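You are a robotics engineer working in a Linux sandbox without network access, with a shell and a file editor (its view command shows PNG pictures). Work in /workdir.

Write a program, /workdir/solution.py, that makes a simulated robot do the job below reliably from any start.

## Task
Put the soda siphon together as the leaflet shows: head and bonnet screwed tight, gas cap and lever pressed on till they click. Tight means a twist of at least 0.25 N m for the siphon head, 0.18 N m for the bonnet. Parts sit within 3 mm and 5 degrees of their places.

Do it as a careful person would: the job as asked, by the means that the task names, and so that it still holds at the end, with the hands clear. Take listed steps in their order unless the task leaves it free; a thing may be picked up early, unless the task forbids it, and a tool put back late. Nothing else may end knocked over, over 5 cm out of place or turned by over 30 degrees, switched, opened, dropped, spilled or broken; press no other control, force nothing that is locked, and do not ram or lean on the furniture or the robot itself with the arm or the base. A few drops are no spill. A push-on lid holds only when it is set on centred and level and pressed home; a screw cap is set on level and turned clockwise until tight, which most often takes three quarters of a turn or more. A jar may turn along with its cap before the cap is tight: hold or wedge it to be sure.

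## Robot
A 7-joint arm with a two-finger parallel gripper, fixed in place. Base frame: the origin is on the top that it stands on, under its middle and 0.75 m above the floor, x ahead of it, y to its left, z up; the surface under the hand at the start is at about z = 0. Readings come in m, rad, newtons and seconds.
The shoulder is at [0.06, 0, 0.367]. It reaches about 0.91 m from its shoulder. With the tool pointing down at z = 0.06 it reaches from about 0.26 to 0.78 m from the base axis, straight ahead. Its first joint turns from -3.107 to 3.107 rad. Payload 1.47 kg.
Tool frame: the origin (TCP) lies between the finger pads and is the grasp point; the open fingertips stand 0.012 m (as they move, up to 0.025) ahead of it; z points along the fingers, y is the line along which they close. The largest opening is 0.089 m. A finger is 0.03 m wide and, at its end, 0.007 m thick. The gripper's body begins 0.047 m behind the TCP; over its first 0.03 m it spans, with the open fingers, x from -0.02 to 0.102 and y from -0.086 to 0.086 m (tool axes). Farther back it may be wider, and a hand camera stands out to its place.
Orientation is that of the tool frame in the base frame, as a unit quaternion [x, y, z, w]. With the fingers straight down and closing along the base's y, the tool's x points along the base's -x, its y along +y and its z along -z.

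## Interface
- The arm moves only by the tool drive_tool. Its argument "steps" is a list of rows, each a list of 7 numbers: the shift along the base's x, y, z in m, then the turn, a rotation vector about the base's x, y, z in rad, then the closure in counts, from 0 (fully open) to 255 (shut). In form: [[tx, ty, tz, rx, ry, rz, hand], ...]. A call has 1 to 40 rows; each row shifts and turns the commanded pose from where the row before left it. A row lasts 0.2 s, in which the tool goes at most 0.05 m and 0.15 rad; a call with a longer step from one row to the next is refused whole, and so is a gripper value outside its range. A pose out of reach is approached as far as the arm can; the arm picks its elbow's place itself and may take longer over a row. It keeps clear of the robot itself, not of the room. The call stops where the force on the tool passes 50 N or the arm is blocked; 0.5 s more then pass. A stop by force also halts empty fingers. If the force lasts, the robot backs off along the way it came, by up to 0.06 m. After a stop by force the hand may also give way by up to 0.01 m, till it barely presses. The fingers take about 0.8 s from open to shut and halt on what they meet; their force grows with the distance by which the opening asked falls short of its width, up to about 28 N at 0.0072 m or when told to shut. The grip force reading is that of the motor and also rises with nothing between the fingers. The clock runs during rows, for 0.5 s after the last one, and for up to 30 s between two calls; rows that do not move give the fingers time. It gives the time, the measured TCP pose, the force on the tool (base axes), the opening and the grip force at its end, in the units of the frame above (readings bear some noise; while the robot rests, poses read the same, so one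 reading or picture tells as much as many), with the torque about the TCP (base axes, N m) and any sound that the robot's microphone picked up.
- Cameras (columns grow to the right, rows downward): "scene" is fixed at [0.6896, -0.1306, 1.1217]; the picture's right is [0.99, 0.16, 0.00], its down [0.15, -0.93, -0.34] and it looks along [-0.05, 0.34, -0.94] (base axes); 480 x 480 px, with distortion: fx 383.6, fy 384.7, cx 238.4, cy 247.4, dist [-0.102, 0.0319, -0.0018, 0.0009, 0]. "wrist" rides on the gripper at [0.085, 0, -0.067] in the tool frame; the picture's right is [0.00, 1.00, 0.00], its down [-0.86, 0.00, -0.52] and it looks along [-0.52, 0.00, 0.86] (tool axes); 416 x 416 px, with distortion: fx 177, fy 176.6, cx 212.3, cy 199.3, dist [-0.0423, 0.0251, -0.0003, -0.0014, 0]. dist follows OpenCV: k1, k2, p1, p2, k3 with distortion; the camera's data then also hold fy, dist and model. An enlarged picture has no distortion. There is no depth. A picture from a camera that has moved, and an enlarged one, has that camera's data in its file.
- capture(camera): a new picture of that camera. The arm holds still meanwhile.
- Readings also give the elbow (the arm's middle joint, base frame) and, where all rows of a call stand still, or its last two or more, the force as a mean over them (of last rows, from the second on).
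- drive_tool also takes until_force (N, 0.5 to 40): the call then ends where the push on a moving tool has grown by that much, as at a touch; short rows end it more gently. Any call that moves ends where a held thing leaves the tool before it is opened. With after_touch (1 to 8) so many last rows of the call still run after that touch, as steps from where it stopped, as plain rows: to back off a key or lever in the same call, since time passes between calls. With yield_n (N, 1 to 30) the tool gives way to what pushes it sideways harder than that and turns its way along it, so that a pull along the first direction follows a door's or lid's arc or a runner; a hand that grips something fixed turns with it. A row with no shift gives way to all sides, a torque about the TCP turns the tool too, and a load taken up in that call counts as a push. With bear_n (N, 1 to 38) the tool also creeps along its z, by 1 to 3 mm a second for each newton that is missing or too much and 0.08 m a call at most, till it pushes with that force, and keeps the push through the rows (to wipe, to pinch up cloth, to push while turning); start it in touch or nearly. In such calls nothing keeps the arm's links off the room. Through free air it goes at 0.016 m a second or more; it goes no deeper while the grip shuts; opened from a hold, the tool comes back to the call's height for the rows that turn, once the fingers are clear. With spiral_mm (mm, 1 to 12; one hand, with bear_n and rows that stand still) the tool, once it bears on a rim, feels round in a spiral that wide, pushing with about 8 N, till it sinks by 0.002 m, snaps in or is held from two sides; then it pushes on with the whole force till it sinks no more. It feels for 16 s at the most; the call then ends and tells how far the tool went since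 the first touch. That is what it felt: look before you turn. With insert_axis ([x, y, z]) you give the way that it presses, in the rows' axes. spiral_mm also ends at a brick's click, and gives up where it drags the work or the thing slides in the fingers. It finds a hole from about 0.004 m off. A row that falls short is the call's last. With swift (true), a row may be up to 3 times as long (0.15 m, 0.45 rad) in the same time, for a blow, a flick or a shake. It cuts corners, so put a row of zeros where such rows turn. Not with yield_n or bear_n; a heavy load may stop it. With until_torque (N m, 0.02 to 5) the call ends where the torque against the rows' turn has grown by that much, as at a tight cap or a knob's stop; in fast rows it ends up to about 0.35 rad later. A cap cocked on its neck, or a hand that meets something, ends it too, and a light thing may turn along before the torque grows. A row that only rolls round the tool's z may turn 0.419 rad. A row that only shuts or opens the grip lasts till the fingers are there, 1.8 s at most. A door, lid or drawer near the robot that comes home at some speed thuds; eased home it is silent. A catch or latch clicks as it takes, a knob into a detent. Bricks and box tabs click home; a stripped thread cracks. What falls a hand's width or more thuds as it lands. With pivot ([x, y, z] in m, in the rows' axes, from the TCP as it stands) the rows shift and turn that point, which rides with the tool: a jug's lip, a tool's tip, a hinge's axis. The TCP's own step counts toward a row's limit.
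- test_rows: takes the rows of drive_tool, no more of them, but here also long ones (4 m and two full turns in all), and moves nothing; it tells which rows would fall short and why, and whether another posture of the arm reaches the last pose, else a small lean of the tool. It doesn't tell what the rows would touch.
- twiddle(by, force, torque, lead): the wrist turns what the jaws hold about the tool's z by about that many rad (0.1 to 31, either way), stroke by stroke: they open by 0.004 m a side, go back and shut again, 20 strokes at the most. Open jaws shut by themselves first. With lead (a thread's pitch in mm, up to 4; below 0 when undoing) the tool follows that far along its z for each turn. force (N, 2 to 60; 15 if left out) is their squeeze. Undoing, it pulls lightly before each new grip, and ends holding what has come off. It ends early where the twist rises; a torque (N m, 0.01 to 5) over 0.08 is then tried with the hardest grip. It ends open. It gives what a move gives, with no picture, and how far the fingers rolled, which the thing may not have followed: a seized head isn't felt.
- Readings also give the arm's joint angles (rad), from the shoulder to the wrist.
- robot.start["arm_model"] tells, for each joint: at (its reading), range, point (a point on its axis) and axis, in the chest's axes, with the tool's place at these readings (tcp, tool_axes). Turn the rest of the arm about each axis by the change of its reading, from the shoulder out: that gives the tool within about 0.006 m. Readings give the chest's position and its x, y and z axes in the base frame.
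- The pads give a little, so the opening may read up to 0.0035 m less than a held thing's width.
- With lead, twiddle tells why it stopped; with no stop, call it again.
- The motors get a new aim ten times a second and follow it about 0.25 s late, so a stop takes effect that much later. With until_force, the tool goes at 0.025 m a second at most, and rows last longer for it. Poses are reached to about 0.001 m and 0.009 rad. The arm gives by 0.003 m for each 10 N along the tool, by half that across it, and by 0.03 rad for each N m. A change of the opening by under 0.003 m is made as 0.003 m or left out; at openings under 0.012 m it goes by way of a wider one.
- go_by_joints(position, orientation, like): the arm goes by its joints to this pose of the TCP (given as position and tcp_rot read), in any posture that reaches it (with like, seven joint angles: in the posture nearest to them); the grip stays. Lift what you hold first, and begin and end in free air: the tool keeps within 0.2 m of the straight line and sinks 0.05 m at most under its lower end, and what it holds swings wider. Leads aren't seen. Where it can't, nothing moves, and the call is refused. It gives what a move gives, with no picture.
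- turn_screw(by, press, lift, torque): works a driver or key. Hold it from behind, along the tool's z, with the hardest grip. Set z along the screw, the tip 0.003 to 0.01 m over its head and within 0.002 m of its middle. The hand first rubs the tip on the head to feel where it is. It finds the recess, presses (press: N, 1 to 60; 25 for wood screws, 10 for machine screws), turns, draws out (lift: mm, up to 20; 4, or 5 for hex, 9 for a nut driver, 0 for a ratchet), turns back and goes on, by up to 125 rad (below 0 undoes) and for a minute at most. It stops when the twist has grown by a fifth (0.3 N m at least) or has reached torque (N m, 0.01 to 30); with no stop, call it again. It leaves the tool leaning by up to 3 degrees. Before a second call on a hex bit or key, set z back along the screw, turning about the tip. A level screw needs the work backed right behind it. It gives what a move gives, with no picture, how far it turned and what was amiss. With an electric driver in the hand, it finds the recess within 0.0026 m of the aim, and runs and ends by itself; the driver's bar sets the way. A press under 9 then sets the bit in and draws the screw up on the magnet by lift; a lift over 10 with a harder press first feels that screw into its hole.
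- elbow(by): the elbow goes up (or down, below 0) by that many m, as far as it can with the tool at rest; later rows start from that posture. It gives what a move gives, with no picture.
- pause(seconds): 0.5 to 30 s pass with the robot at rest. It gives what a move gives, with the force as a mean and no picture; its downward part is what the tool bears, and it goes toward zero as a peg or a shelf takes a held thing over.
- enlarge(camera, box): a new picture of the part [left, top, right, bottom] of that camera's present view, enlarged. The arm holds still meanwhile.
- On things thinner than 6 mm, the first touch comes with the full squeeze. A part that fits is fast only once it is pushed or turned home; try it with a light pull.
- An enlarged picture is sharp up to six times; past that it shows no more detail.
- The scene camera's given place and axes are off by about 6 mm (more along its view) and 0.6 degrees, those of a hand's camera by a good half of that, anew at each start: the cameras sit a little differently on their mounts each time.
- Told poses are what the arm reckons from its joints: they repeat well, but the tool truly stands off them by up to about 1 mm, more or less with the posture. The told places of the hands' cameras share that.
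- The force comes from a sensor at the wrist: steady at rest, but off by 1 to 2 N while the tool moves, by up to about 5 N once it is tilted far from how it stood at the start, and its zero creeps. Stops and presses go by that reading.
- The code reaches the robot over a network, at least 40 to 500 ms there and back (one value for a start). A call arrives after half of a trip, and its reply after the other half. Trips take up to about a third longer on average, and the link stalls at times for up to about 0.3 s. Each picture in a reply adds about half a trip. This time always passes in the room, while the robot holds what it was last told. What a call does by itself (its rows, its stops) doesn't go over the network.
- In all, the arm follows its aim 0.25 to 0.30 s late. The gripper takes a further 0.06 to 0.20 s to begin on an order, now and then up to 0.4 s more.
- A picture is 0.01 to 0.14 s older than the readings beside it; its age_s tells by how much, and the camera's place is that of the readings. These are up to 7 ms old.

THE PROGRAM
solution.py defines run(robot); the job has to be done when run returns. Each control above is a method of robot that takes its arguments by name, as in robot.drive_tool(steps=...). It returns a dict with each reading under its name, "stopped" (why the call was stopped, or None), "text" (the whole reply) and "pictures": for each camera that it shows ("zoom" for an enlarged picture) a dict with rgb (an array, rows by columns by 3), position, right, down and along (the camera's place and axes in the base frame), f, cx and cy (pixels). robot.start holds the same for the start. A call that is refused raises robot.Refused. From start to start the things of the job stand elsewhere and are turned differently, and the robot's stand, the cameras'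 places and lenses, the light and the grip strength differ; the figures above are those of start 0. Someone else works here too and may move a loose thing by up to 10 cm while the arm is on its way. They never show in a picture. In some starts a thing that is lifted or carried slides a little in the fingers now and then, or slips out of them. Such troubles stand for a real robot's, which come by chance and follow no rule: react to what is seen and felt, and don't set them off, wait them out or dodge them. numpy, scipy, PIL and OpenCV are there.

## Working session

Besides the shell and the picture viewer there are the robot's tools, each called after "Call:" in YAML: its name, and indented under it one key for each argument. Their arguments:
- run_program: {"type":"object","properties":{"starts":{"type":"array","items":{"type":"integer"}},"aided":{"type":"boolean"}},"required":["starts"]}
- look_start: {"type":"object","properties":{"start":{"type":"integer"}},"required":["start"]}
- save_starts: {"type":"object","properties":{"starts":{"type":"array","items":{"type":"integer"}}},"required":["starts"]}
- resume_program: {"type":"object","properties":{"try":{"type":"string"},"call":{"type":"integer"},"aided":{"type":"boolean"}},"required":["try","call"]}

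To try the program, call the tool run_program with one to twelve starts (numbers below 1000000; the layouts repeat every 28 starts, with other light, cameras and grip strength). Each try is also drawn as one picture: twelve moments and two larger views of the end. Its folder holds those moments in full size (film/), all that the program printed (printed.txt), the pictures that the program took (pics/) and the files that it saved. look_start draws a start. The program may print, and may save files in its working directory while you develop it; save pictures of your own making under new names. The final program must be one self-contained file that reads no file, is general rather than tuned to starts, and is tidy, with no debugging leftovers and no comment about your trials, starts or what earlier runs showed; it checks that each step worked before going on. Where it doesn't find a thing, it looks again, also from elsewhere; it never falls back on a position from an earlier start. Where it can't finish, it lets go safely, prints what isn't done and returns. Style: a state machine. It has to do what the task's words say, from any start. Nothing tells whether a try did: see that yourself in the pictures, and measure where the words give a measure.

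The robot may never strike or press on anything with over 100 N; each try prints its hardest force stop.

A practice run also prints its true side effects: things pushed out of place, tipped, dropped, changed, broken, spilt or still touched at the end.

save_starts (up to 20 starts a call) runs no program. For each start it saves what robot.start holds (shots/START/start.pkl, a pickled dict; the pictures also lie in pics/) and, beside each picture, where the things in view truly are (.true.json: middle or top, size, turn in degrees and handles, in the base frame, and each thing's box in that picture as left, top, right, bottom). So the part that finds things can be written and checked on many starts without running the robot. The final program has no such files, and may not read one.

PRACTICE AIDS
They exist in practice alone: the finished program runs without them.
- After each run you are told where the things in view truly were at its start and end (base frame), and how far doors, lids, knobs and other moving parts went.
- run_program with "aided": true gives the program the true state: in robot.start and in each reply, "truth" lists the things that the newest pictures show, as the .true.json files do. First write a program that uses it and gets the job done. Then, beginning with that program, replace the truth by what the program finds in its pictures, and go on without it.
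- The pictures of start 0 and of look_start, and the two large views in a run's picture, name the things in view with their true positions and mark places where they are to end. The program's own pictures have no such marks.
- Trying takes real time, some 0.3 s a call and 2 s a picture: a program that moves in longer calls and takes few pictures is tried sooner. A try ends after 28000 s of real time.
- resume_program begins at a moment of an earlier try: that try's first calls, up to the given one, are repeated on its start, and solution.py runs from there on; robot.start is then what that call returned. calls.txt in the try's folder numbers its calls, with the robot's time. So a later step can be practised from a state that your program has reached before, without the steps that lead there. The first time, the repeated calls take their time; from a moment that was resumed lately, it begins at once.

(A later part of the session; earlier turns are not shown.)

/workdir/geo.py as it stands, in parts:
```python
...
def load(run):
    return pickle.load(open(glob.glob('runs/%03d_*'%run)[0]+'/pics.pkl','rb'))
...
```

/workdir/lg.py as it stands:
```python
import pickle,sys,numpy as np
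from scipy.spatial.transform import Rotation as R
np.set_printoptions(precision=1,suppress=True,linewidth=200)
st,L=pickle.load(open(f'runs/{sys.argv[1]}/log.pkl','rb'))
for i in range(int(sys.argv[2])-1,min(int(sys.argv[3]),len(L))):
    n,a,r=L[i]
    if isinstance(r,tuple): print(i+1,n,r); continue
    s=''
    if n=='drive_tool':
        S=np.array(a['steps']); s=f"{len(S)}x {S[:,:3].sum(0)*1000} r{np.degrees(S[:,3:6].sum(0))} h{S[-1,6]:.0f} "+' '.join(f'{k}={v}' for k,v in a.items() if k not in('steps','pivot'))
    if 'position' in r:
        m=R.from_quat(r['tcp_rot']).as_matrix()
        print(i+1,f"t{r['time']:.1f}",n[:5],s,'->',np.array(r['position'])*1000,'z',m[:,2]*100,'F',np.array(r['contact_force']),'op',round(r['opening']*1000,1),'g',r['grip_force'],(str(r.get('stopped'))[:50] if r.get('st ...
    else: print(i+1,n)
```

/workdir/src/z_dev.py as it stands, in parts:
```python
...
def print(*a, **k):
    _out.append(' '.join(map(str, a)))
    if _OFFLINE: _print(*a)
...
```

Call:
run_program:
  starts: [0,2,5,6,7,8,9,18]
  aided: true

```text
start 0: the program ran to its end; ended at 1011 s after 564 calls; force stops 0; side effects: none; picture: runs/025_start0/film.png
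truly, at the start (base frame, m): riser tube middle [0.315, 0.29, 0.101], turned -7.0 degrees; neck seal middle [0.579, 0.115, 0.004], turned 138.0 degrees; valve spring middle [0.441, 0.172, 0.011], turned -113.0 degrees; valve pin middle [0.429, 0.402, 0.021], turned 144.0 degrees; siphon head middle [0.71, 0.13, 0.02], turned -153.0 degrees; bonnet middle [0.802, 0.273, 0.014], turned -157.0 degrees; gas cap middle [0.585, 0.454, 0.008], turned -168.0 degrees; soda lever middle [0.858, 0.196, 0.02], turned 85.0 degrees; peg board middle [0.368, 0.269, 0.084], turned -7.0 degrees; gas cartridge box middle [0.18, 0.645, 0.036], turned 6.0 degrees
truly, at the end (base frame, m): valve pin middle [0.6, 0.294, 0.22], turned 175.0 degrees; siphon head middle [0.591, 0.294, 0.182], turned -87.0 degrees; bonnet middle [0.6, 0.295, 0.212], turned 35.0 degrees; gas cap middle [0.638, 0.296, 0.19], turned -54.0 degrees; soda lever middle [0.858, 0.196, 0.02], turned 85.0 degrees; siphon bottle middle [0.6, 0.295, 0.088], turned 0.0 degrees; peg board middle [0.368, 0.269, 0.084], turned -7.0 degrees
riser tube, LOCATE: it is not where it was seen
gas cap, CHECK: it is not home; off by [0.3 0.1 0.7] mm
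gas cap, CHECK: it is not home; off by [ 0.2 -0.2  0.7] mm
gas cap, CHECK: it is not home; off by [ 0.1 -0.   0.8] mm
gas cap, CHECK: it is not home; off by [ 0.3 -0.1  0.8] mm
gas cap, CHECK: it is not home; off by [ 0.3 -0.1  0.6] mm
gas cap, CHECK: it is not home; off by [ 0.5 -0.1  0.6] mm
Not done: gas cap, soda lever
calls 564 t=1011 cpu 85

start 2: the program ran to its end; ended at 1127 s after 600 calls; force stops 0; side effects: none; picture: runs/025_start2/film.png
truly, at the start (base frame, m): riser tube middle [0.62, 0.233, 0.101], turned -148.0 degrees; neck seal middle [0.457, 0.277, 0.004], turned 122.0 degrees; valve spring middle [0.477, 0.352, 0.011], turned 73.0 degrees; valve pin middle [0.613, 0.371, 0.021], turned 57.0 degrees; siphon head middle [0.317, 0.281, 0.02], turned -72.0 degrees; bonnet middle [0.264, 0.049, 0.014], turned -92.0 degrees; gas cap middle [0.305, -0.169, 0.008], turned 10.0 degrees; soda lever middle [0.176, -0.081, 0.02], turned -177.0 degrees; siphon bottle middle [0.385, 0.11, 0.088], turned -135.0 degrees; leaflet middle [0.399, -0.329, 0.133], turned -133.0 degrees; peg board middle [0.565, 0.216, 0.084], turned -148.0 degrees
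truly, at the end (base frame, m): valve pin middle [0.386, 0.11, 0.22], turned 169.0 degrees; siphon head middle [0.376, 0.11, 0.182], turned -95.0 degrees; bonnet middle [0.385, 0.11, 0.212], turned 124.0 degrees; gas cap middle [0.423, 0.106, 0.189], turned -55.0 degrees; soda lever middle [0.402, 0.116, 0.237], turned -69.0 degrees; siphon bottle middle [0.385, 0.11, 0.088], turned -134.0 degrees; peg board middle [0.565, 0.216, 0.084], turned -148.0 degrees
soda lever, CHECK: it is not home; off by [-0.3 -0.4  1.1] mm
soda lever, CHECK: it is not home; off by [ 0.1 -0.1  1.2] mm
soda lever, CHECK: it is not home; off by [-0.  -0.1  1.5] mm
soda lever, CHECK: it is not home; off by [-0.1 -0.1  1.1] mm
soda lever, CHECK: it is not home; off by [0.  0.1 1. ] mm
soda lever, CHECK: it is not home; off by [ 0.4 -0.4  1.2] mm
Not done: soda lever
calls 600 t=1127 cpu 59

start 5: the program ran to its end; ended at 390 s after 266 calls; force stops 0; side effects: none; picture: runs/025_start5/film.png
truly, at the start (base frame, m): riser tube middle [0.291, 0.119, 0.101], turned 31.0 degrees; neck seal middle [0.357, 0.287, 0.004], turned -110.0 degrees; valve spring middle [0.655, 0.035, 0.011], turned -103.0 degrees; valve pin middle [0.619, 0.05, 0.021], turned -75.0 degrees; siphon head middle [0.615, 0.322, 0.02], turned 99.0 degrees; bonnet middle [0.482, 0.129, 0.014], turned 43.0 degrees; gas cap middle [0.53, 0.034, 0.008], turned -109.0 degrees; soda lever middle [0.736, 0.349, 0.02], turned -30.0 degrees; peg board middle [0.346, 0.134, 0.084], turned 31.0 degrees; siphon bottle middle [0.6, 0.195, 0.088], turned 0.0 degrees
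truly, at the end (base frame, m): riser tube middle [0.6, 0.195, 0.104], turned 111.0 degrees; neck seal middle [0.603, 0.193, 0.186], turned -7.0 degrees; valve spring middle [0.655, 0.035, 0.011], turned -103.0 degrees; valve pin middle [0.619, 0.05, 0.021], turned -75.0 degrees; siphon head middle [0.615, 0.322, 0.02], turned 99.0 degrees; bonnet middle [0.482, 0.129, 0.014], turned 43.0 degrees; gas cap middle [0.53, 0.034, 0.008], turned -109.0 degrees; soda lever middle [0.442, -0.07, 0.02], turned 1.0 degrees; siphon bottle middle [0.6, 0.195, 0.088], turned 0.0 degrees; peg board middle [0.346, 0.134, 0.084], turned 31.0 degrees; leaflet middle [0.796, 0.534, 0.133], turned 1.0 degrees
neck seal, CHECK: it is not home; off by [-0.1  0.8  5.2] mm
neck seal, CHECK: it is not home; off by [ 0.4 -0.7  1.6] mm
neck seal, CHECK: it is not home; off by [ 1.8 -1.6  2.8] mm
neck seal, CHECK: it is not home; off by [0.6 0.  2.1] mm
neck seal, CHECK: it is not home; off by [ 0.3 -0.   1.5] mm
neck seal, CHECK: it is not home; off by [0.2 0.4 1.9] mm
Not done: neck seal, siphon head, valve spring, valve pin, bonnet, gas cap, soda lever
calls 266 t=390 cpu 41

start 6: the program ran to its end; ended at 421 s after 232 calls; force stops 0; side effects: none; picture: runs/025_start6/film.png
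truly, at the start (base frame, m): riser tube middle [0.329, 0.187, 0.101], turned -33.0 degrees; neck seal middle [0.713, 0.263, 0.004], turned 141.0 degrees; valve spring middle [0.53, 0.124, 0.011], turned 106.0 degrees; valve pin middle [0.254, 0.296, 0.021], turned 165.0 degrees; siphon head middle [0.591, 0.111, 0.02], turned 83.0 degrees; bonnet middle [0.828, 0.171, 0.014], turned -89.0 degrees; gas cap middle [0.723, 0.182, 0.008], turned 41.0 degrees; soda lever middle [0.71, 0.04, 0.02], turned -176.0 degrees; gas cartridge box middle [0.18, 0.595, 0.036], turned 6.0 degrees; peg board middle [0.367, 0.145, 0.084], turned -33.0 degrees
truly, at the end (base frame, m): riser tube middle [0.6, 0.245, 0.104], turned -29.0 degrees; neck seal middle [0.599, 0.245, 0.178], turned 117.0 degrees; valve spring middle [0.53, 0.124, 0.011], turned 106.0 degrees; valve pin middle [0.254, 0.296, 0.021], turned 165.0 degrees; siphon head middle [0.468, 0.114, 0.027], turned -7.0 degrees; bonnet middle [0.828, 0.171, 0.014], turned -89.0 degrees; gas cap middle [0.723, 0.182, 0.008], turned 41.0 degrees; soda lever middle [0.71, 0.04, 0.02], turned -176.0 degrees; peg board middle [0.367, 0.145, 0.084], turned -33.0 degrees; siphon bottle middle [0.6, 0.245, 0.088], turned 0.0 degrees
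siphon head, SET_DOWN: a move was cut short (stopped in row 1: the held thing left the tool; the commanded pos
siphon head, LOCATE: it is not where it was seen
siphon head, LOCATE: it is not where it was seen
siphon head, LOCATE: it is not where it was seen
siphon head, LOCATE: it is not where it was seen
siphon head, LOCATE: it is not where it was seen
Not done: siphon head, valve spring, valve pin, bonnet, gas cap, soda lever
calls 232 t=421 cpu 121

start 7: the program ran to its end; ended at 1090 s after 585 calls; force stops 0; side effects: none; picture: runs/025_start7/film.png
truly, at the start (base frame, m): riser tube middle [0.22, 0.201, 0.101], turned -20.0 degrees; neck seal middle [0.366, 0.411, 0.004], turned -147.0 degrees; valve spring middle [0.584, 0.313, 0.011], turned -2.0 degrees; valve pin middle [0.184, 0.284, 0.021], turned -109.0 degrees; siphon head middle [0.727, 0.245, 0.02], turned 12.0 degrees; bonnet middle [0.639, 0.126, 0.014], turned 1.0 degrees; gas cap middle [0.82, 0.266, 0.008], turned 159.0 degrees; soda lever middle [0.469, 0.027, 0.02], turned 62.0 degrees
truly, at the end (base frame, m): valve pin middle [0.501, 0.195, 0.22], turned 68.0 degrees; siphon head middle [0.509, 0.195, 0.182], turned 89.0 degrees; bonnet middle [0.5, 0.195, 0.212], turned 143.0 degrees; gas cap middle [0.462, 0.196, 0.189], turned 127.0 degrees; soda lever middle [0.484, 0.188, 0.237], turned 113.0 degrees; siphon bottle middle [0.5, 0.195, 0.088], turned 0.0 degrees; peg board middle [0.266, 0.168, 0.084], turned -20.0 degrees; leaflet middle [0.698, 0.53, 0.133], turned 3.0 degrees
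soda lever, CHECK: it is not home; off by [-0.2 -0.1  0.9] mm
soda lever, CHECK: it is not home; off by [-0.2  0.1  0.9] mm
soda lever, CHECK: it is not home; off by [-0.1  0.3  0.8] mm
soda lever, CHECK: it is not home; off by [-0.4  0.2  1.2] mm
soda lever, CHECK: it is not home; off by [ 0.2 -0.3  1.2] mm
soda lever, CHECK: it is not home; off by [0.  0.2 0.9] mm
Not done: soda lever
calls 585 t=1090 cpu 62

start 8: the program ran to its end; ended at 1000 s after 512 calls; force stops 0; side effects: none; picture: runs/025_start8/film.png
truly, at the start (base frame, m): riser tube middle [0.274, 0.112, 0.101], turned 14.0 degrees; neck seal middle [0.524, -0.034, 0.004], turned 100.0 degrees; valve spring middle [0.455, 0.076, 0.011], turned 113.0 degrees; valve pin middle [0.363, 0.297, 0.021], turned 57.0 degrees; siphon head middle [0.742, 0.186, 0.02], turned -137.0 degrees; bonnet middle [0.55, 0.296, 0.014], turned 143.0 degrees; gas cap middle [0.534, 0.047, 0.008], turned -94.0 degrees; soda lever middle [0.66, 0.071, 0.02], turned -142.0 degrees; peg board middle [0.331, 0.111, 0.084], turned 14.0 degrees; siphon bottle middle [0.55, 0.195, 0.088], turned 0.0 degrees
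truly, at the end (base frame, m): valve pin middle [0.55, 0.195, 0.22], turned -124.0 degrees; siphon head middle [0.559, 0.195, 0.182], turned 89.0 degrees; bonnet middle [0.55, 0.195, 0.212], turned -27.0 degrees; gas cap middle [0.512, 0.196, 0.19], turned 162.0 degrees; soda lever middle [0.66, 0.071, 0.02], turned -142.0 degrees; siphon bottle middle [0.55, 0.195, 0.088], turned 2.0 degrees; peg board middle [0.331, 0.111, 0.084], turned 14.0 degrees
bonnet, PICK: it has been moved
bonnet, LOCATE: it is not where it was seen
gas cap, CHECK: it is not home; off by [-0.2 -0.2  1.9] mm
gas cap, CHECK: it is not home; off by [-0.5 -0.1  1.5] mm
gas cap, CHECK: it is not home; off by [0.  0.1 1.9] mm
gas cap, CHECK: it is not home; off by [-0.1  0.   1.6] mm
gas cap, CHECK: it is not home; off by [-0.2  0.1  1.9] mm
gas cap, CHECK: it is not home; off by [-0.2  0.2  1.7] mm
Not done: gas cap, soda lever
calls 512 t=999 cpu 68

start 9: the program ran to its end; ended at 1028 s after 583 calls; force stops 0; side effects: none; picture: runs/025_start9/film.png
truly, at the start (base frame, m): riser tube middle [0.662, 0.257, 0.101], turned -121.0 degrees; neck seal middle [0.815, 0.226, 0.004], turned -40.0 degrees; valve spring middle [0.71, 0.129, 0.011], turned -78.0 degrees; valve pin middle [0.443, -0.048, 0.026], turned 15.0 degrees; siphon head middle [0.284, -0.186, 0.02], turned -169.0 degrees; gas cap middle [0.383, 0.137, 0.008], turned -57.0 degrees; soda lever middle [0.25, 0.025, 0.02], turned -92.0 degrees; peg board middle [0.621, 0.218, 0.084], turned -121.0 degrees; siphon bottle middle [0.456, 0.039, 0.088], turned -135.0 degrees
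truly, at the end (base frame, m): valve pin middle [0.455, 0.038, 0.22], turned 80.0 degrees; siphon head middle [0.447, 0.042, 0.182], turned -112.0 degrees; bonnet middle [0.456, 0.038, 0.212], turned -170.0 degrees; gas cap middle [0.491, 0.024, 0.19], turned -96.0 degrees; soda lever middle [0.25, 0.025, 0.02], turned -92.0 degrees; siphon bottle middle [0.456, 0.038, 0.088], turned -136.0 degrees; peg board middle [0.621, 0.218, 0.084], turned -121.0 degrees
bonnet, PICK: the arm falls short
bonnet, PICK: the fingers shut to 23.1 mm
bonnet, LOCATE: it is not where it was seen
gas cap, CHECK: it is not home; off by [-0.5  0.   2.1] mm
gas cap, CHECK: it is not home; off by [-0.9  0.3  1.9] mm
gas cap, CHECK: it is not home; off by [-0.9  0.2  1.8] mm
gas cap, CHECK: it is not home; off by [-0.8  0.5  1.9] mm
gas cap, CHECK: it is not home; off by [-0.6  0.5  2. ] mm
gas cap, CHECK: it is not home; off by [-0.7  0.4  1.7] mm
Not done: gas cap, soda lever
calls 583 t=1028 cpu 61

start 18: the program ran to its end; ended at 1380 s after 741 calls; force stops 0; side effects: none; picture: runs/025_start18/film.png
truly, at the start (base frame, m): riser tube middle [0.322, 0.235, 0.101], turned -20.0 degrees; neck seal middle [0.181, -0.038, 0.004], turned 121.0 degrees; valve spring middle [0.427, 0.031, 0.016], turned 119.0 degrees; valve pin middle [0.262, 0.074, 0.021], turned 51.0 degrees; siphon head middle [0.7, -0.383, 0.02], turned -71.0 degrees; bonnet middle [0.514, -0.195, 0.014], turned 35.0 degrees; gas cap middle [0.396, -0.139, 0.008], turned -87.0 degrees; soda lever middle [0.617, -0.027, 0.02], turned 146.0 degrees; peg board middle [0.369, 0.202, 0.084], turned -20.0 degrees; siphon bottle middle [0.456, -0.039, 0.088], turned -45.0 degrees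; gas cartridge box middle [0.406, 0.506, 0.036], turned -39.0 degrees
truly, at the end (base frame, m): valve pin middle [0.456, -0.038, 0.22], turned 98.0 degrees; siphon head middle [0.464, -0.043, 0.182], turned 59.0 degrees; bonnet middle [0.456, -0.039, 0.212], turned -179.0 degrees; gas cap middle [0.423, -0.019, 0.189], turned 32.0 degrees; soda lever middle [0.439, -0.036, 0.237], turned 81.0 degrees; siphon bottle middle [0.456, -0.039, 0.088], turned -45.0 degrees; peg board middle [0.369, 0.202, 0.084], turned -20.0 degrees; leaflet middle [0.82, 0.042, 0.133], turned -44.0 degrees
riser tube, PLAN: there is no way to take it
riser tube, PLACE: a move was cut short (stopped in row 8: the held thing left the tool; the commanded pose is
neck seal, SET_DOWN: a move was cut short (stopped in row 2: the held thing left the tool; the commanded pose 
siphon head, PLACE: a move was cut short (stopped in row 1: the held thing left the tool; the commanded pose i
soda lever, CHECK: it is not home; off by [-0.1  0.4  1.7] mm
soda lever, CHECK: it is not home; off by [-0.4 -0.3  1.5] mm
soda lever, CHECK: it is not home; off by [ 0.3 -0.5  1.4] mm
soda lever, CHECK: it is not home; off by [-0.4 -0.6  1.4] mm
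soda lever, CHECK: it is not home; off by [-0.1 -0.2  1.5] mm
soda lever, CHECK: it is not home; off by [0.3 0.1 1.2] mm
Not done: soda lever
calls 741 t=1379 cpu 122
```

```bash
cd /workdir && for s in 0 8 9; do echo == $s; sed -n '/place gas cap/,$p' runs/025_start$s/dev.txt | head -42 | cut -c1-170 | grep -v "check siphon"; done
```

```text
== 0
[404 t=758] place gas cap
    held sups [0.95, 0.95, 0.94, 0.3] open 17.7 moved [-0.3 -0.1 -1.3] before: err [ 1.7 -0.5  0.1] lean 0.2/0 after: err [ 1.4 -0.6 -1.2] lean 0.1/0
    touch False part z 180.9 tool [639.1 295.5 217.2] F [-0.2 -0.5  2.5]
[414 t=771] press gas cap
    bear F [-1.2 -1.5  6. ] part z 180.8 open 17.7
    bear F [-1.5 -1.7  8.1] part z 180.8 open 17.7
    bear F [-1.4 -1.  10.4] part z 180.8 open 17.7
    bear F [-1.3 -2.1 12.7] part z 180.8 open 17.7
    bear F [-1.3 -1.5 14.7] part z 180.7 open 17.7
    bear F [-1.6 -1.6 16.4] part z 180.0 open 17.7
    bear F [-1.6 -1.5 16.4] part z 178.2 open 17.7
    bear F [ 0.5 -0.7 15.7] part z 176.1 open 17.7
[425 t=787] let_go gas cap
[428 t=791] check gas cap
    check gas cap sup 0.98 moved [1.6 1.  0.7] yaw 5.2 err [ 0.3 -0.7 -0.8] lean 0.0/0
gas cap, CHECK: it is not home; off by [0.3 0.1 0.7] mm
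[433 t=798] recover gas cap
[433 t=798] plan gas cap
    tilt 0>0 width 18.0 final True goal [638.3 295.3 181. ]
[433 t=798] pick gas cap
    grip 17.7 18.8 F [-0.2 -0.1 -0.3]
[439 t=814] press gas cap
    bear F [-1.4 -0.9  2.8] part z 181.0 open 17.7
    bear F [-1.7 -1.2  5.4] part z 181.2 open 17.7
    bear F [-1.6 -1.1  7.6] part z 181.2 open 17.7
    bear F [-1.5 -1.6  9.6] part z 181.1 open 17.7
    bear F [-1.6 -1.2 10.9] part z 181.1 open 17.7
    bear F [-1.4 -1.6 13.2] part z 181.0 open 17.7
    bear F [-1.3 -0.9 14.6] part z 179.4 open 17.7
    bear F [-1.3 -0.7 14.5] part z 177.9 open 17.7
    bear F [-0.5 -0.4 14.5] part z 176.1 open 17.7
[451 t=831] let_go gas cap
[454 t=834] check gas cap
    check gas cap sup 0.98 moved [ 1.6 -0.1  0.7] yaw 0.8 err [ 0.1 -0.7 -0.8] lean 0.0/0
gas cap, CHECK: it is not home; off by [ 0.2 -0.2  0.7] mm
[459 t=843] recover gas cap
[459 t=843] plan gas cap
    tilt 0>0 width 18.0 final True goal [638.1 295.3 181. ]
[459 t=843] pick gas cap
    grip 17.9 19.8 F [-0.1 -0.1 -0.2]
== 8
[359 t=746] place gas cap
    held sups [1.0, 1.0, 0.46, 0.49] open 18.0 moved [ 0.2 -0.2  0.6] before: err [-0.5  0.4 -0.8] lean 0.1/0 after: err [-0.3  0.1 -0.2] lean 0.0/0
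    touch True part z 182.6 tool [511.9 196.6 216.2] F [ 0.  -0.5  0.5]
[367 t=761] press gas cap
    bear F [-1.9 -1.   3.9] part z 182.5 open 18.0
    bear F [-1.5 -0.9  6.8] part z 182.5 open 18.0
    bear F [-3.5 -1.7 10.4] part z 182.4 open 18.0
    bear F [-6.1 -1.4 14.2] part z 182.2 open 18.0
    bear F [-4.1 -1.7 14.7] part z 181.9 open 17.7
    bear F [-3.6 -1.9 15.3] part z 180.1 open 17.7
    bear F [-2.7 -0.9 15.1] part z 178.4 open 17.7
    bear F [-2.9 -0.9 15.5] part z 176.5 open 17.7
[378 t=778] let_go gas cap
[381 t=782] check gas cap
    check gas cap sup 0.99 moved [-0.2  0.7  1.9] yaw -1.7 err [-0.6  0.   0.4] lean 0.1/0
gas cap, CHECK: it is not home; off by [-0.2 -0.2  1.9] mm
[386 t=790] recover gas cap
[386 t=790] plan gas cap
    tilt 0>0 width 18.0 final True goal [511.4 196.  181. ]
[386 t=790] pick gas cap
    grip 18.0 19.9 F [-0.6  0.3  0. ]
[391 t=804] press gas cap
    bear F [-1.3 -0.2  3.5] part z 180.9 open 18.0
    bear F [-2.1 -0.3  6.8] part z 180.8 open 18.0
    bear F [-4.4 -1.2 10.5] part z 181.0 open 18.0
    bear F [-4.  -0.8 13.2] part z 180.9 open 18.0
    bear F [-5.  -1.5 16.3] part z 180.5 open 18.0
    bear F [-5.  -1.5 16.2] part z 179.1 open 18.0
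    bear F [-3.3 -1.9 16.7] part z 177.5 open 18.0
    bear F [-1.6 -1.1 16.6] part z 176.0 open 18.0
[402 t=821] let_go gas cap
[405 t=825] check gas cap
    check gas cap sup 0.99 moved [1.6 1.2 1.5] yaw -1.6 err [-0.8  0.2  0. ] lean 0.1/0
gas cap, CHECK: it is not home; off by [-0.5 -0.1  1.5] mm
[410 t=832] recover gas cap
[410 t=832] plan gas cap
    tilt 0>0 width 18.0 final True goal [511.3 196.1 181. ]
[410 t=832] pick gas cap
    grip 17.7 28.1 F [-0.2  0.1  0.1]
[416 t=847] press gas cap
== 9
[435 t=786] place gas cap
    held sups [0.78, 0.9, 0.29, 0.3] open 17.5 moved [ 1.  -0.4 -0.8] before: err [0.2 0.1 0.1] lean 0.3/1 after: err [ 1.2 -0.3 -0.6] lean 0.3/1
    touch False part z 181.5 tool [491.7  26.2 217.2] F [ 1.4 -1.5  3.7]
[443 t=803] press gas cap
    bear F [-0.6  0.1  7.5] part z 181.4 open 17.5
    bear F [-2.2 -0.4 11.5] part z 181.4 open 17.5
    bear F [-1.6 -1.3 14.3] part z 181.3 open 17.5
    bear F [-1.4 -1.6 15.1] part z 179.8 open 17.5
    bear F [ 0.  -1.3 14.9] part z 178.3 open 17.5
    bear F [ 0.4 -1.2 15. ] part z 176.5 open 17.5
[452 t=815] let_go gas cap
[455 t=819] check gas cap
    check gas cap sup 0.98 moved [ 1.  -0.3  2.1] yaw 3.8 err [-0.5 -0.2  0.6] lean 0.0/0
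gas cap, CHECK: it is not home; off by [-0.5  0.   2.1] mm
[460 t=826] recover gas cap
[460 t=826] plan gas cap
    tilt 0>0 width 18.0 final True goal [491.5  24.8 181. ]
[460 t=826] pick gas cap
    grip 17.5 20.8 F [ 0.1  0.  -0.2]
[467 t=840] press gas cap
    bear F [-1.3  0.1  4.2] part z 180.9 open 17.5
    bear F [-2.  -0.8  7.6] part z 180.9 open 17.5
    bear F [-2.1 -0.9 10.7] part z 180.9 open 17.5
    bear F [-2.1 -0.8 13.6] part z 180.7 open 17.5
    bear F [-1.7 -0.6 16.1] part z 180.4 open 17.5
    bear F [-1.9 -1.1 15.8] part z 178.1 open 17.5
    bear F [-1.4 -0.7 16.3] part z 176.6 open 17.5
[477 t=854] let_go gas cap
[480 t=858] check gas cap
    check gas cap sup 0.86 moved [ 1.8 -0.6  1.9] yaw 2.7 err [-0.1  0.4  0.4] lean 0.0/0
gas cap, CHECK: it is not home; off by [-0.9  0.3  1.9] mm
[486 t=868] recover gas cap
[486 t=868] plan gas cap
    tilt 0>0 width 18.0 final True goal [490.9  24.4 181. ]
[486 t=868] pick gas cap
    grip 18.2 24.1 F [ 0.3  0.  -0.1]
[492 t=883] press gas cap
    bear F [-0.3  0.3  4. ] part z 181.0 open 18.2
    bear F [-1.5  0.   7.2] part z 181.1 open 18.2
    bear F [-1.9 -0.8 10.4] part z 181.1 open 18.2
```

```bash
cd /workdir && for s in 2 7 18; do echo == $s; sed -n '/place soda lever/,$p' runs/025_start$s/dev.txt | head -34 | cut -c1-170 | grep -v "check siphon"; done
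```

```text
== 2
[426 t=856] place soda lever
    held sups [0.84, 0.82, 0.43, 0.37] open 38.9 moved [ 0.  -0.2 -0.2] before: err [0.2 0.3 0.5] lean 0.2/0 yaw 0.1 after: err [0.2 0.  0.3] lean 0.1/0 yaw -0.2
    touch True part z 224.3 tool [385.6 110.  251.6] F [ 0.   0.  -0.1]
    touch True part z 223.2 tool [386.7 110.  250.5] F [-0.5 -0.4  0. ]
    touch True part z 223.4 tool [386.2 110.3 250.7] F [-0.3 -0.5  0. ]
    touch True part z 223.4 tool [385.4 110.4 250.7] F [-0.2 -1.   1.5]
    touch False part z 216.4 tool [385.5 109.9 243.7] F [-0.1 -0.6  5.8]
[459 t=901] press soda lever
    bear F [-0.9 -1.   8.3] part z 216.2 open 39.1
    bear F [-0.5 -1.8 11.4] part z 215.6 open 38.9
    bear F [-1.9 -1.9 14.2] part z 215.5 open 38.9
    bear F [-3.8 -0.3 17.5] part z 215.0 open 38.9
    bear F [-2.  -2.4 17.7] part z 213.0 open 38.9
    bear F [ 0.  -0.1 16.7] part z 211.1 open 38.9
[468 t=914] let_go soda lever
[471 t=918] check soda lever
    check soda lever sup 0.90 moved [ 2.6 -2.2  1. ] yaw -8.9 err [0.6 0.2 0.5] lean 0.1/0 yaw 0.1
soda lever, CHECK: it is not home; off by [-0.3 -0.4  1.1] mm
[477 t=926] recover soda lever
[477 t=926] plan soda lever
    tilt 0>0 width 38.8 final True goal [385.  109.4 216. ]
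[477 t=926] pick soda lever
    grip 38.9 22.2 F [0. 0. 0.]
[483 t=938] press soda lever
    bear F [-1.  -0.2  4.1] part z 215.8 open 38.9
    bear F [-1.9 -1.   8.1] part z 215.8 open 38.9
    bear F [-3.7  0.1 12.1] part z 215.8 open 38.9
    bear F [-3.8 -2.1 15.6] part z 215.7 open 38.9
    bear F [-2.8 -0.9 16.9] part z 214.6 open 38.9
    bear F [-3.1 -0.1 17.2] part z 213.5 open 38.9
    bear F [-1.4 -0.3 17.6] part z 212.2 open 38.9
    bear F [-0.9 -0.3 17.4] part z 209.9 open 38.9
[493 t=954] let_go soda lever
== 7
[420 t=824] place soda lever
    held sups [0.66, 0.64, 0.54, 0.4] open 38.8 moved [-0.1 -0.3  0. ] before: err [-0.1 -0.3  1.2] lean 0.2/0 yaw 0.1 after: err [-0.1 -0.6  1.2] lean 0.4/0 yaw 0.7
    touch False part z 217.4 tool [499.9 194.3 243.9] F [-1.7 -1.7  6.6]
[428 t=836] press soda lever
    bear F [-2.5 -2.   8.3] part z 217.4 open 38.8
    bear F [-2.3 -0.8 11. ] part z 217.3 open 38.8
    bear F [-4.3 -1.5 14.8] part z 217.3 open 38.8
    bear F [-4.5 -1.8 17.6] part z 217.2 open 38.8
    bear F [-4.9 -2.4 19.2] part z 216.1 open 38.8
    bear F [-1.7 -1.4 19.4] part z 214.5 open 38.8
    bear F [-1.5 -1.1 19.5] part z 213.1 open 38.8
    bear F [-0.8 -1.1 18.7] part z 210.8 open 38.8
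[440 t=854] let_go soda lever
[443 t=858] check soda lever
    check soda lever sup 0.64 moved [4.  1.  0.8] yaw 2.5 err [-0.4 -0.1  0.3] lean 0.1/0 yaw -0.4
soda lever, CHECK: it is not home; off by [-0.2 -0.1  0.9] mm
[448 t=866] recover soda lever
[448 t=866] plan soda lever
    tilt 0>0 width 38.8 final True goal [499.8 194.3 216. ]
[448 t=866] pick soda lever
    grip 38.8 24.9 F [0.1 0.  0.3]
[454 t=878] press soda lever
    bear F [-1.7 -0.7  4.1] part z 215.9 open 38.8
    bear F [-2.5 -1.2  7.2] part z 215.9 open 38.8
    bear F [-3.5 -1.6 10.6] part z 215.9 open 38.8
    bear F [-3.2 -0.4 13.1] part z 215.8 open 38.8
    bear F [-3.8 -0.7 14.7] part z 215.8 open 38.8
    bear F [-4.2 -1.  17.6] part z 215.7 open 38.8
    bear F [-4.4 -1.6 18.7] part z 214.4 open 38.8
    bear F [-3.  -1.1 19.2] part z 212.6 open 38.8
    bear F [-0.9 -0.1 18.5] part z 211.1 open 38.8
[467 t=898] let_go soda lever
[470 t=902] check soda lever
== 18
[579 t=1116] place soda lever
    held sups [0.82, 0.59, 0.46, 0.31] open 38.8 moved [-0.   0.1  0.9] before: err [-0.3 -0.3 -0.1] lean 0.1/0 yaw -0.5 after: err [-0.3 -0.3  0.8] lean 0.1/0 yaw -0.6
    touch True part z 217.9 tool [455.6 -38.8 243.9] F [-1.3  0.7  1.4]
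[587 t=1133] press soda lever
    bear F [-1.2  1.   4. ] part z 217.8 open 38.8
    bear F [-2.9  1.   8. ] part z 217.8 open 38.8
    bear F [-3.9  1.3 11.9] part z 217.9 open 38.8
    bear F [-4.8  1.2 15.2] part z 217.8 open 38.8
    bear F [-4.8  0.1 17.3] part z 217.1 open 38.8
    bear F [-2.9  1.3 17.1] part z 216.2 open 38.8
    bear F [-2.5 -0.5 17.6] part z 214.2 open 38.8
    bear F [-0.5 -0.5 16.7] part z 212.4 open 38.8
    bear F [-1.2 -0.6 17.5] part z 211.0 open 38.8
[599 t=1151] let_go soda lever
[602 t=1155] check soda lever
    check soda lever sup 0.89 moved [ 2.6 -0.6  1.6] yaw 3.2 err [-0.4  0.2  1.1] lean 0.1/0 yaw 0.2
soda lever, CHECK: it is not home; off by [-0.1  0.4  1.7] mm
[608 t=1164] recover soda lever
[608 t=1164] plan soda lever
    tilt 0>0 width 38.8 final True goal [455.2 -38.5 216. ]
[608 t=1164] pick soda lever
    grip 38.8 21.7 F [ 0.1 -0.1  0.2]
[614 t=1175] press soda lever
    bear F [-1.2  0.1  4.5] part z 215.9 open 38.8
    bear F [-1.8 -0.1  7.9] part z 215.8 open 38.8
    bear F [-3.8  0.2 12. ] part z 215.8 open 38.8
    bear F [-4.1  0.  15.2] part z 215.8 open 38.8
    bear F [-4.   0.8 17.2] part z 215.2 open 38.8
    bear F [-3.6 -0.3 17.2] part z 213.6 open 38.8
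    bear F [-2.  -0.6 17.2] part z 212.5 open 38.8
    bear F [-0.8 -1.  17.4] part z 210.4 open 38.8
[625 t=1192] let_go soda lever
[628 t=1196] check soda lever
```

```bash
cd /workdir && cat > tr.py <<'E'
import pickle,sys
st,L=pickle.load(open(f'runs/{sys.argv[1]}/log.pkl','rb'))
last=None
for i,(n,a,r) in enumerate(L):
    if not isinstance(r,tuple) and n=='enlarge' and int(sys.argv[2])<=i+1<=int(sys.argv[3]):
        o=[(t['name'][-6:],[round(c*1000) for c in t['centre']],t['yaw'],t['tilt']) for t in r['truth'] if any(k in t['name'] for k in sys.argv[4:])]
        if o!=last and o: print(i+1,o); last=o
E
for s in 2 7 18; do python3 tr.py 025_start$s $([ $s = 18 ] && echo 570 || echo 415) 999 lever head bonnet; done; python3 lg.py 025_start7 420 440 | cut -c1-200; python3 - <<'E'
import pickle,numpy as np
from scipy.spatial.transform import Rotation as R
st,L=pickle.load(open('/workdir/runs/025_start7/log.pkl','rb'))
for i in range(420,470):
    r=L[i][2]
    if L[i][0]=='drive_tool':
        m=R.from_quat(r['tcp_rot']).as_matrix(); print(i+1,round(np.degrees(np.arctan2(m[1,0],m[0,0])),1),r['ft_torque'][2],end=' | ')
E
```

```text
418 [('n head', [376, 110, 182], -95.0, 0), ('bonnet', [385, 110, 212], 123.0, 0), (' lever', [378, 450, 20], 28.0, 0)]
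431 [('n head', [376, 110, 182], -95.0, 0), ('bonnet', [385, 110, 212], 123.0, 0), (' lever', [403, 108, 275], -95.0, 0)]
473 [('n head', [376, 110, 182], -95.0, 0), ('bonnet', [385, 110, 212], 123.0, 0), (' lever', [402, 113, 237], -78.0, 0)]
499 [('n head', [376, 110, 182], -95.0, 0), ('bonnet', [385, 110, 212], 123.0, 0), (' lever', [402, 116, 237], -70.0, 0)]
522 [('n head', [376, 111, 182], -95.0, 0), ('bonnet', [385, 110, 212], 124.0, 0), (' lever', [402, 116, 237], -70.0, 0)]
546 [('n head', [376, 110, 182], -95.0, 0), ('bonnet', [385, 110, 212], 124.0, 0), (' lever', [402, 115, 237], -72.0, 0)]
572 [('n head', [376, 111, 182], -95.0, 0), ('bonnet', [385, 110, 212], 124.0, 0), (' lever', [402, 116, 237], -70.0, 0)]
596 [('n head', [376, 110, 182], -95.0, 0), ('bonnet', [385, 110, 212], 124.0, 0), (' lever', [402, 116, 237], -69.0, 0)]
416 [('n head', [509, 194, 182], 88.0, 0), ('bonnet', [500, 194, 212], 142.0, 0), (' lever', [469, 27, 20], 62.0, 0)]
425 [('n head', [509, 194, 182], 88.0, 0), ('bonnet', [500, 194, 212], 142.0, 0), (' lever', [482, 195, 287], 88.0, 0)]
445 [('n head', [509, 194, 182], 88.0, 0), ('bonnet', [500, 195, 212], 142.0, 0), (' lever', [483, 189, 237], 108.0, 0)]
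472 [('n head', [509, 195, 182], 88.0, 0), ('bonnet', [500, 195, 212], 142.0, 0), (' lever', [486, 184, 237], 128.0, 0)]
500 [('n head', [509, 194, 182], 88.0, 0), ('bonnet', [500, 195, 212], 142.0, 0), (' lever', [483, 191, 237], 103.0, 0)]
528 [('n head', [509, 195, 182], 89.0, 0), ('bonnet', [500, 195, 212], 142.0, 0), (' lever', [485, 185, 237], 122.0, 0)]
554 [('n head', [509, 195, 182], 88.0, 0), ('bonnet', [500, 195, 212], 142.0, 0), (' lever', [485, 185, 237], 122.0, 0)]
581 [('n head', [509, 195, 182], 89.0, 0), ('bonnet', [500, 195, 212], 143.0, 0), (' lever', [484, 188, 237], 113.0, 0)]
572 [('n head', [463, -43, 182], 59.0, 0), ('bonnet', [455, -38, 212], -179.0, 0), (' lever', [617, -27, 20], 146.0, 0)]
584 [('n head', [463, -43, 182], 59.0, 0), ('bonnet', [455, -38, 212], -179.0, 0), (' lever', [441, -29, 288], 58.0, 0)]
604 [('n head', [463, -43, 182], 58.0, 0), ('bonnet', [456, -39, 212], -180.0, 0), (' lever', [438, -35, 237], 78.0, 0)]
630 [('n head', [463, -43, 182], 58.0, 0), ('bonnet', [456, -39, 212], -179.0, 0), (' lever', [438, -35, 237], 78.0, 0)]
659 [('n head', [464, -43, 182], 59.0, 0), ('bonnet', [456, -38, 212], -179.0, 0), (' lever', [439, -34, 237], 77.0, 0)]
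685 [('n head', [464, -43, 182], 59.0, 0), ('bonnet', [456, -38, 212], -179.0, 0), (' lever', [439, -33, 237], 71.0, 0)]
711 [('n head', [464, -43, 182], 59.0, 0), ('bonnet', [456, -39, 212], -179.0, 0), (' lever', [438, -36, 237], 81.0, 0)]
737 [('n head', [464, -43, 182], 59.0, 0), ('bonnet', [456, -39, 212], -179.0, 0), (' lever', [439, -36, 237], 81.0, 0)]
420 t824.0 drive 1x [0. 0. 0.] r[0. 0. 0.] h167  -> [484.5  18.4  26.6] z [   0.1    1.  -100. ] F [-0.2  0.   0.2] op 38.8 g 24.2   
421 t825.2 drive 2x [ 0.  0. 27.] r[0. 0. 0.] h167  -> [484.7  18.8  54.2] z [   0.1    1.  -100. ] F [-0.7  0.2 -0.3] op 38.8 g 24.7   
422 t826.7 go_by  -> [535.  112.4 199.9] z [  -0.2    1.4 -100. ] F [ 0.  -0.2  0.2] op 38.8 g 25.0   
423 t828.3 go_by  -> [499.3 194.  375.2] z [   0.2    0.8 -100. ] F [ 0.4  0.2 -0.1] op 38.8 g 24.6   
424 t829.7 drive 3x [  0.2  -0.1 -80.7] r[-0.1  0.1  0.2] h167  -> [500.1 193.9 294.1] z [  -0.4    0.6 -100. ] F [0.  0.2 0.8] op 38.8 g 25.0   
425 enlarge
426 t832.4 drive 8x [ -0.6   0.1 -37.6] r[-0.  -0.4 -0.9] h167 until_force=11 -> [499.3 193.8 256.5] z [   0.2    0.6 -100. ] F [0.4 0.3 0.5] op 38.8 g 24.9   
427 t833.5 drive 2x [0. 0. 0.] r[0. 0. 0.] h167  -> [499.3 193.8 256.4] z [   0.4    0.6 -100. ] F [0.3 0.5 0.4] op 38.8 g 24.0   
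428 t835.8 drive 8x [  0.    0.  -15.9] r[0. 0. 0.] h167 until_force=9 -> [499.9 194.3 243.9] z [   0.4    0.8 -100. ] F [-1.4 -1.2  7. ] op 38.8 g 25.1   
429 t837.4 drive 4x [-0.3 -0.3 -2. ] r[0. 0. 0.] h167  -> [499.9 194.3 243.9] z [   0.6    0.8 -100. ] F [-2.2 -1.5  8.7] op 38.8 g 25.0   
430 t838.9 drive 4x [-0.4 -0.3 -2. ] r[0. 0. 0.] h167  -> [499.9 194.2 243.8] z [   0.8    1.  -100. ] F [-2.  -0.3 11.4] op 38.8 g 24.9   
431 t840.4 drive 4x [-0.3 -0.1 -2. ] r[0. 0. 0.] h167  -> [500.  194.2 243.8] z [   0.8    1.  -100. ] F [-4.  -1.  15.2] op 38.8 g 24.4   
432 t842.0 drive 4x [-0.6 -0.2 -2. ] r[0. 0. 0.] h167  -> [499.9 194.2 243.7] z [   1.2    1.  -100. ] F [-4.2 -1.3 18. ] op 38.8 g 24.8   
433 t843.5 drive 4x [-0.7 -0.3 -2. ] r[0. 0. 0.] h167  -> [500.4 194.1 242.6] z [   1.4    1.  -100. ] F [-4.6 -1.9 19.6] op 38.8 g 25.5   
434 t845.0 drive 4x [-0.7 -0.4 -2. ] r[0. 0. 0.] h167  -> [500.2 194.1 241. ] z [   2.     1.2 -100. ] F [-1.4 -0.9 19.8] op 38.8 g 24.9   
435 t846.5 drive 4x [-0.3 -0.2 -2. ] r[0. 0. 0.] h167  -> [500.2 194.1 239.6] z [   2.     1.2 -100. ] F [-1.2 -0.6 19.9] op 38.8 g 25.0   
436 t848.1 drive 4x [-0.2 -0.2 -2. ] r[0. 0. 0.] h167  -> [500.4 194.3 237.3] z [   2.     1.2 -100. ] F [-0.5 -0.6 19.1] op 38.8 g 24.6   
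437 t849.6 drive 4x [-0.1 -0.2  5. ] r[0. 0. 0.] h167  -> [499.2 193.8 237.5] z [   1.8    1.2 -100. ] F [ 3.2  1.1 10.7] op 38.8 g 24.1   
438 t851.1 drive 4x [0.4 0.1 5. ] r[0. 0. 0.] h167  -> [498.1 193.5 237.9] z [   1.2    1.  -100. ] F [1.8 1.7 4.6] op 38.8 g 24.0   
439 t852.7 drive 4x [0.2 0.2 2.6] r[0. 0. 0.] h167  -> [497.3 192.4 238.1] z [   0.8    0.8 -100. ] F [1.9 1.4 2.9] op 38.8 g 24.1   
440 t854.2 drive 4x [0.2 0.1 1.6] r[0. 0. 0.] h167  -> [496.1 192.4 238.6] z [   0.4    0.8 -100. ] F [1.4 0.7 1.3] op 38.8 g 23.9   
421 -28.4 -0.01 | 424 -1.8 0.0 | 426 -2.7 0.01 | 427 -2.8 0.0 | 428 -2.8 0.0 | 429 -2.8 0.0 | 430 -2.8 -0.01 | 431 -2.8 -0.02 | 432 -2.8 -0.01 | 433 -2.8 0.0 | 434 -2.8 0.0 | 435 -2.8 0.0 | 436 -2.8 0.0 | 437 -2.8 -0.01 | 438 -2.8 0.0 | 439 -2.8 0.0 | 440 -2.8 0.0 | 441 -2.8 0.01 | 442 -2.8 0.0 | 443 -2.8 0.0 | 447 147.5 0.0 | 449 147.5 0.0 | 451 17.5 0.0 | 452 17.5 0.01 | 453 17.5 0.01 | 454 17.5 0.01 | 455 17.5 0.01 | 456 17.5 0.02 | 457 17.5 0.01 | 458 17.5 0.0 | 459 17.5 0.0 | 460 17.5 0.0 | 461 17.5 0.0 | 462 17.5 0.0 | 463 17.5 0.0 | 464 17.5 0.0 | 465 17.5 0.0 | 466 17.5 0.0 | 467 17.5 0.0 | 468 17.5 0.01 | 469 17.5 0.0 | 470 17.5 0.0 | 
```

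```bash
cd /workdir && cat e13.py; cat runs/015*/printed.txt | cut -c1-170 | head -50
```

```text
def press(x,n,lean):
    F0=np.array(x.st['contact_force']); d=np.zeros(2)
    for i in range(n):
        x.drive([[*map(float,d/2),-.001,0,0,0,x.hand]]*2+[[0]*6+[x.hand]]*2); x.show('press')
        F=np.array(x.st['contact_force'])-F0; d=.00015*(F[:2]-lean*(F[2]+3))+np.array([-.8,-.55])*.00015
        if x.st['stopped'] or x.st['contact_force'][2]>44 or 'heard' in x.st: break
def run(robot):
    x=X(robot,3,0); B=np.array([.4505,.2953,.209]); x.note(robot.pause(seconds=.5))
    a=np.radians(-5); Xd=np.array([np.cos(a),np.sin(a),0]); S=B+Xd*.038; S[2]=.198
    R=x.R; x.grip(cnt(.06)); x.go(B+[0,0,.036],R); x.grip(255); x.go(B+[0,0,.09]); x.go([.55,.08,.3]); x.go([.55,.08,.035]); touch(x,.015); x.grip(cnt(.06)); x.go([.55,.08,.3]); 
    R=frame(-UP,Xd); jgo(x,S+Xd*.003+[0,0,.08],R); x.grip(cnt(.003)); fine(x,S+Xd*.003+[0,0,.035],R); x.zoom(S,.04,'scene'); touch(x,.02,2); press(x,20,Xd[:2]*.15); x.zoom(S,.04,'scene'); x.go([*x.p[:2],.3]); x.zoom(S,.04,'scene'); tr(x,'gas cap','siphon head','siphon bottle')
    R=twistR(B,0); x.hand=cnt(.045); jgo(x,B+[0,0,.07],R); x.grip(cnt(.045)); fine(x,B+[0,0,.05],R); x.go(B+[0,0,.022]); x.grip(255); x.show('grip')
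    for i in range(12):
        x.drive([[0,0,0,0,0,-.03,255]]+[[0]*6+[255]]*2); x.show('more')
    x.grip(cnt(.045)); x.go(B+[0,0,.07]); x.zoom(S,.06,'scene'); tr(x,'bonnet','siphon head','siphon bottle')
    x.save()
touch t 649.5 p [0.5503, 0.0798, 0.0272] F [0.8, 0.6, 0.0] T [-0.09, 0.14, 0.01] open 0.0388 28.0 q7 -2.794 | stopped in row 6: the force on the tool changed by as much a
touch t 668.9 p [0.491, 0.2917, 0.2225] F [0.7, 0.3, 0.5] T [-0.05, 0.13, 0.01] open 0.0016 0.0 q7 0.695 | stopped in row 7: the force on the tool changed by as much as w
press t 670.5 p [0.4914, 0.2919, 0.2221] F [0.5, 0.1, 2.8] T [-0.07, 0.17, 0.01] open 0.0 22.4 q7 0.695 | 
press t 672.2 p [0.4917, 0.292, 0.2219] F [-0.8, -0.2, 6.5] T [-0.07, 0.19, 0.0] open 0.0 21.8 q7 0.693 | 
press t 673.8 p [0.4916, 0.2921, 0.2219] F [-0.7, -0.9, 8.1] T [-0.09, 0.18, 0.01] open 0.0 22.1 q7 0.695 | 
press t 675.4 p [0.4917, 0.2921, 0.2218] F [-0.7, -0.8, 10.9] T [-0.08, 0.21, 0.02] open 0.0 22.7 q7 0.695 | 
press t 677.0 p [0.4919, 0.2923, 0.2217] F [-0.9, -1.8, 13.9] T [-0.13, 0.23, 0.01] open 0.0 21.9 q7 0.696 | 
press t 678.5 p [0.4918, 0.2923, 0.2216] F [-1.1, -1.5, 16.8] T [-0.13, 0.25, 0.01] open 0.0 22.3 q7 0.695 | 
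press t 680.1 p [0.4915, 0.2924, 0.2216] F [-0.7, -1.5, 19.2] T [-0.13, 0.23, 0.01] open 0.0 22.2 q7 0.696 | 
press t 681.7 p [0.4913, 0.2923, 0.2215] F [-0.5, -1.0, 21.7] T [-0.11, 0.24, 0.01] open 0.0 21.7 q7 0.696 | 
press t 683.2 p [0.4915, 0.2926, 0.2213] F [-1.4, -1.7, 24.7] T [-0.11, 0.26, 0.01] open 0.0 21.6 q7 0.696 | 
   >> ['heard: snap']
press t 684.8 p [0.491, 0.2924, 0.2204] F [-0.7, -2.0, 26.1] T [-0.12, 0.27, 0.04] open 0.0 22.2 q7 0.696 | 
  T gas cap [0.488, 0.291, 0.189] 95.0 0 [0.181, 0.197] {}
  T siphon head [0.441, 0.295, 0.182] -95.0 0 [0.155, 0.209] {}
  T siphon bottle [0.45, 0.294, 0.088] 0.0 0 [0.005, 0.171] {}
grip t 698.1 p [0.4502, 0.2947, 0.2318] F [1.3, -0.3, 0.4] T [-0.08, 0.13, -0.01] open 0.0308 28.0 q7 0.072 | 
more t 699.5 p [0.4498, 0.2948, 0.2318] F [0.1, 0.0, -0.1] T [-0.02, 0.19, 0.12] open 0.0308 28.1 q7 0.093 | 
more t 700.9 p [0.4501, 0.295, 0.2317] F [0.8, 0.6, -0.1] T [-0.07, 0.14, 0.16] open 0.0308 28.5 q7 0.124 | 
more t 702.3 p [0.4501, 0.295, 0.2317] F [0.9, 0.3, 0.0] T [-0.05, 0.15, 0.21] open 0.0308 28.0 q7 0.154 | 
more t 703.7 p [0.4501, 0.295, 0.2317] F [1.0, 0.3, 0.1] T [-0.08, 0.13, 0.2] open 0.0308 28.1 q7 0.178 | 
more t 705.0 p [0.4502, 0.295, 0.2317] F [1.2, 0.4, -0.1] T [-0.03, 0.19, 0.17] open 0.0308 27.6 q7 0.209 | 
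more t 706.4 p [0.4502, 0.295, 0.2317] F [1.2, 0.2, 0.2] T [-0.09, 0.15, 0.2] open 0.0308 27.9 q7 0.244 | 
more t 708.0 p [0.4502, 0.295, 0.2317] F [1.1, 0.4, 0.0] T [-0.11, 0.13, 0.21] open 0.0308 28.1 q7 0.269 | 
more t 709.3 p [0.4502, 0.2951, 0.2317] F [1.0, 0.3, 0.2] T [-0.02, 0.15, 0.19] open 0.0308 27.7 q7 0.304 | 
more t 710.7 p [0.4502, 0.2951, 0.2317] F [1.2, 0.3, 0.0] T [-0.02, 0.22, 0.15] open 0.0308 28.6 q7 0.337 | 
more t 712.1 p [0.4503, 0.2951, 0.2317] F [1.3, 0.2, 0.3] T [-0.05, 0.18, 0.17] open 0.0308 27.9 q7 0.358 | 
more t 713.6 p [0.4503, 0.2951, 0.2317] F [1.4, 0.1, 0.1] T [-0.11, 0.14, 0.2] open 0.0304 28.1 q7 0.387 | 
more t 714.9 p [0.4503, 0.2951, 0.2317] F [0.8, 0.5, 0.0] T [-0.03, 0.15, 0.24] open 0.0304 27.8 q7 0.417 | 
  T bonnet [0.45, 0.295, 0.212] -90.0 0 [0.199, 0.226] {}
  T siphon head [0.441, 0.297, 0.182] -101.0 0 [0.155, 0.209] {}
  T siphon bottle [0.45, 0.295, 0.088] -2.0 0 [0.005, 0.171] {}
```

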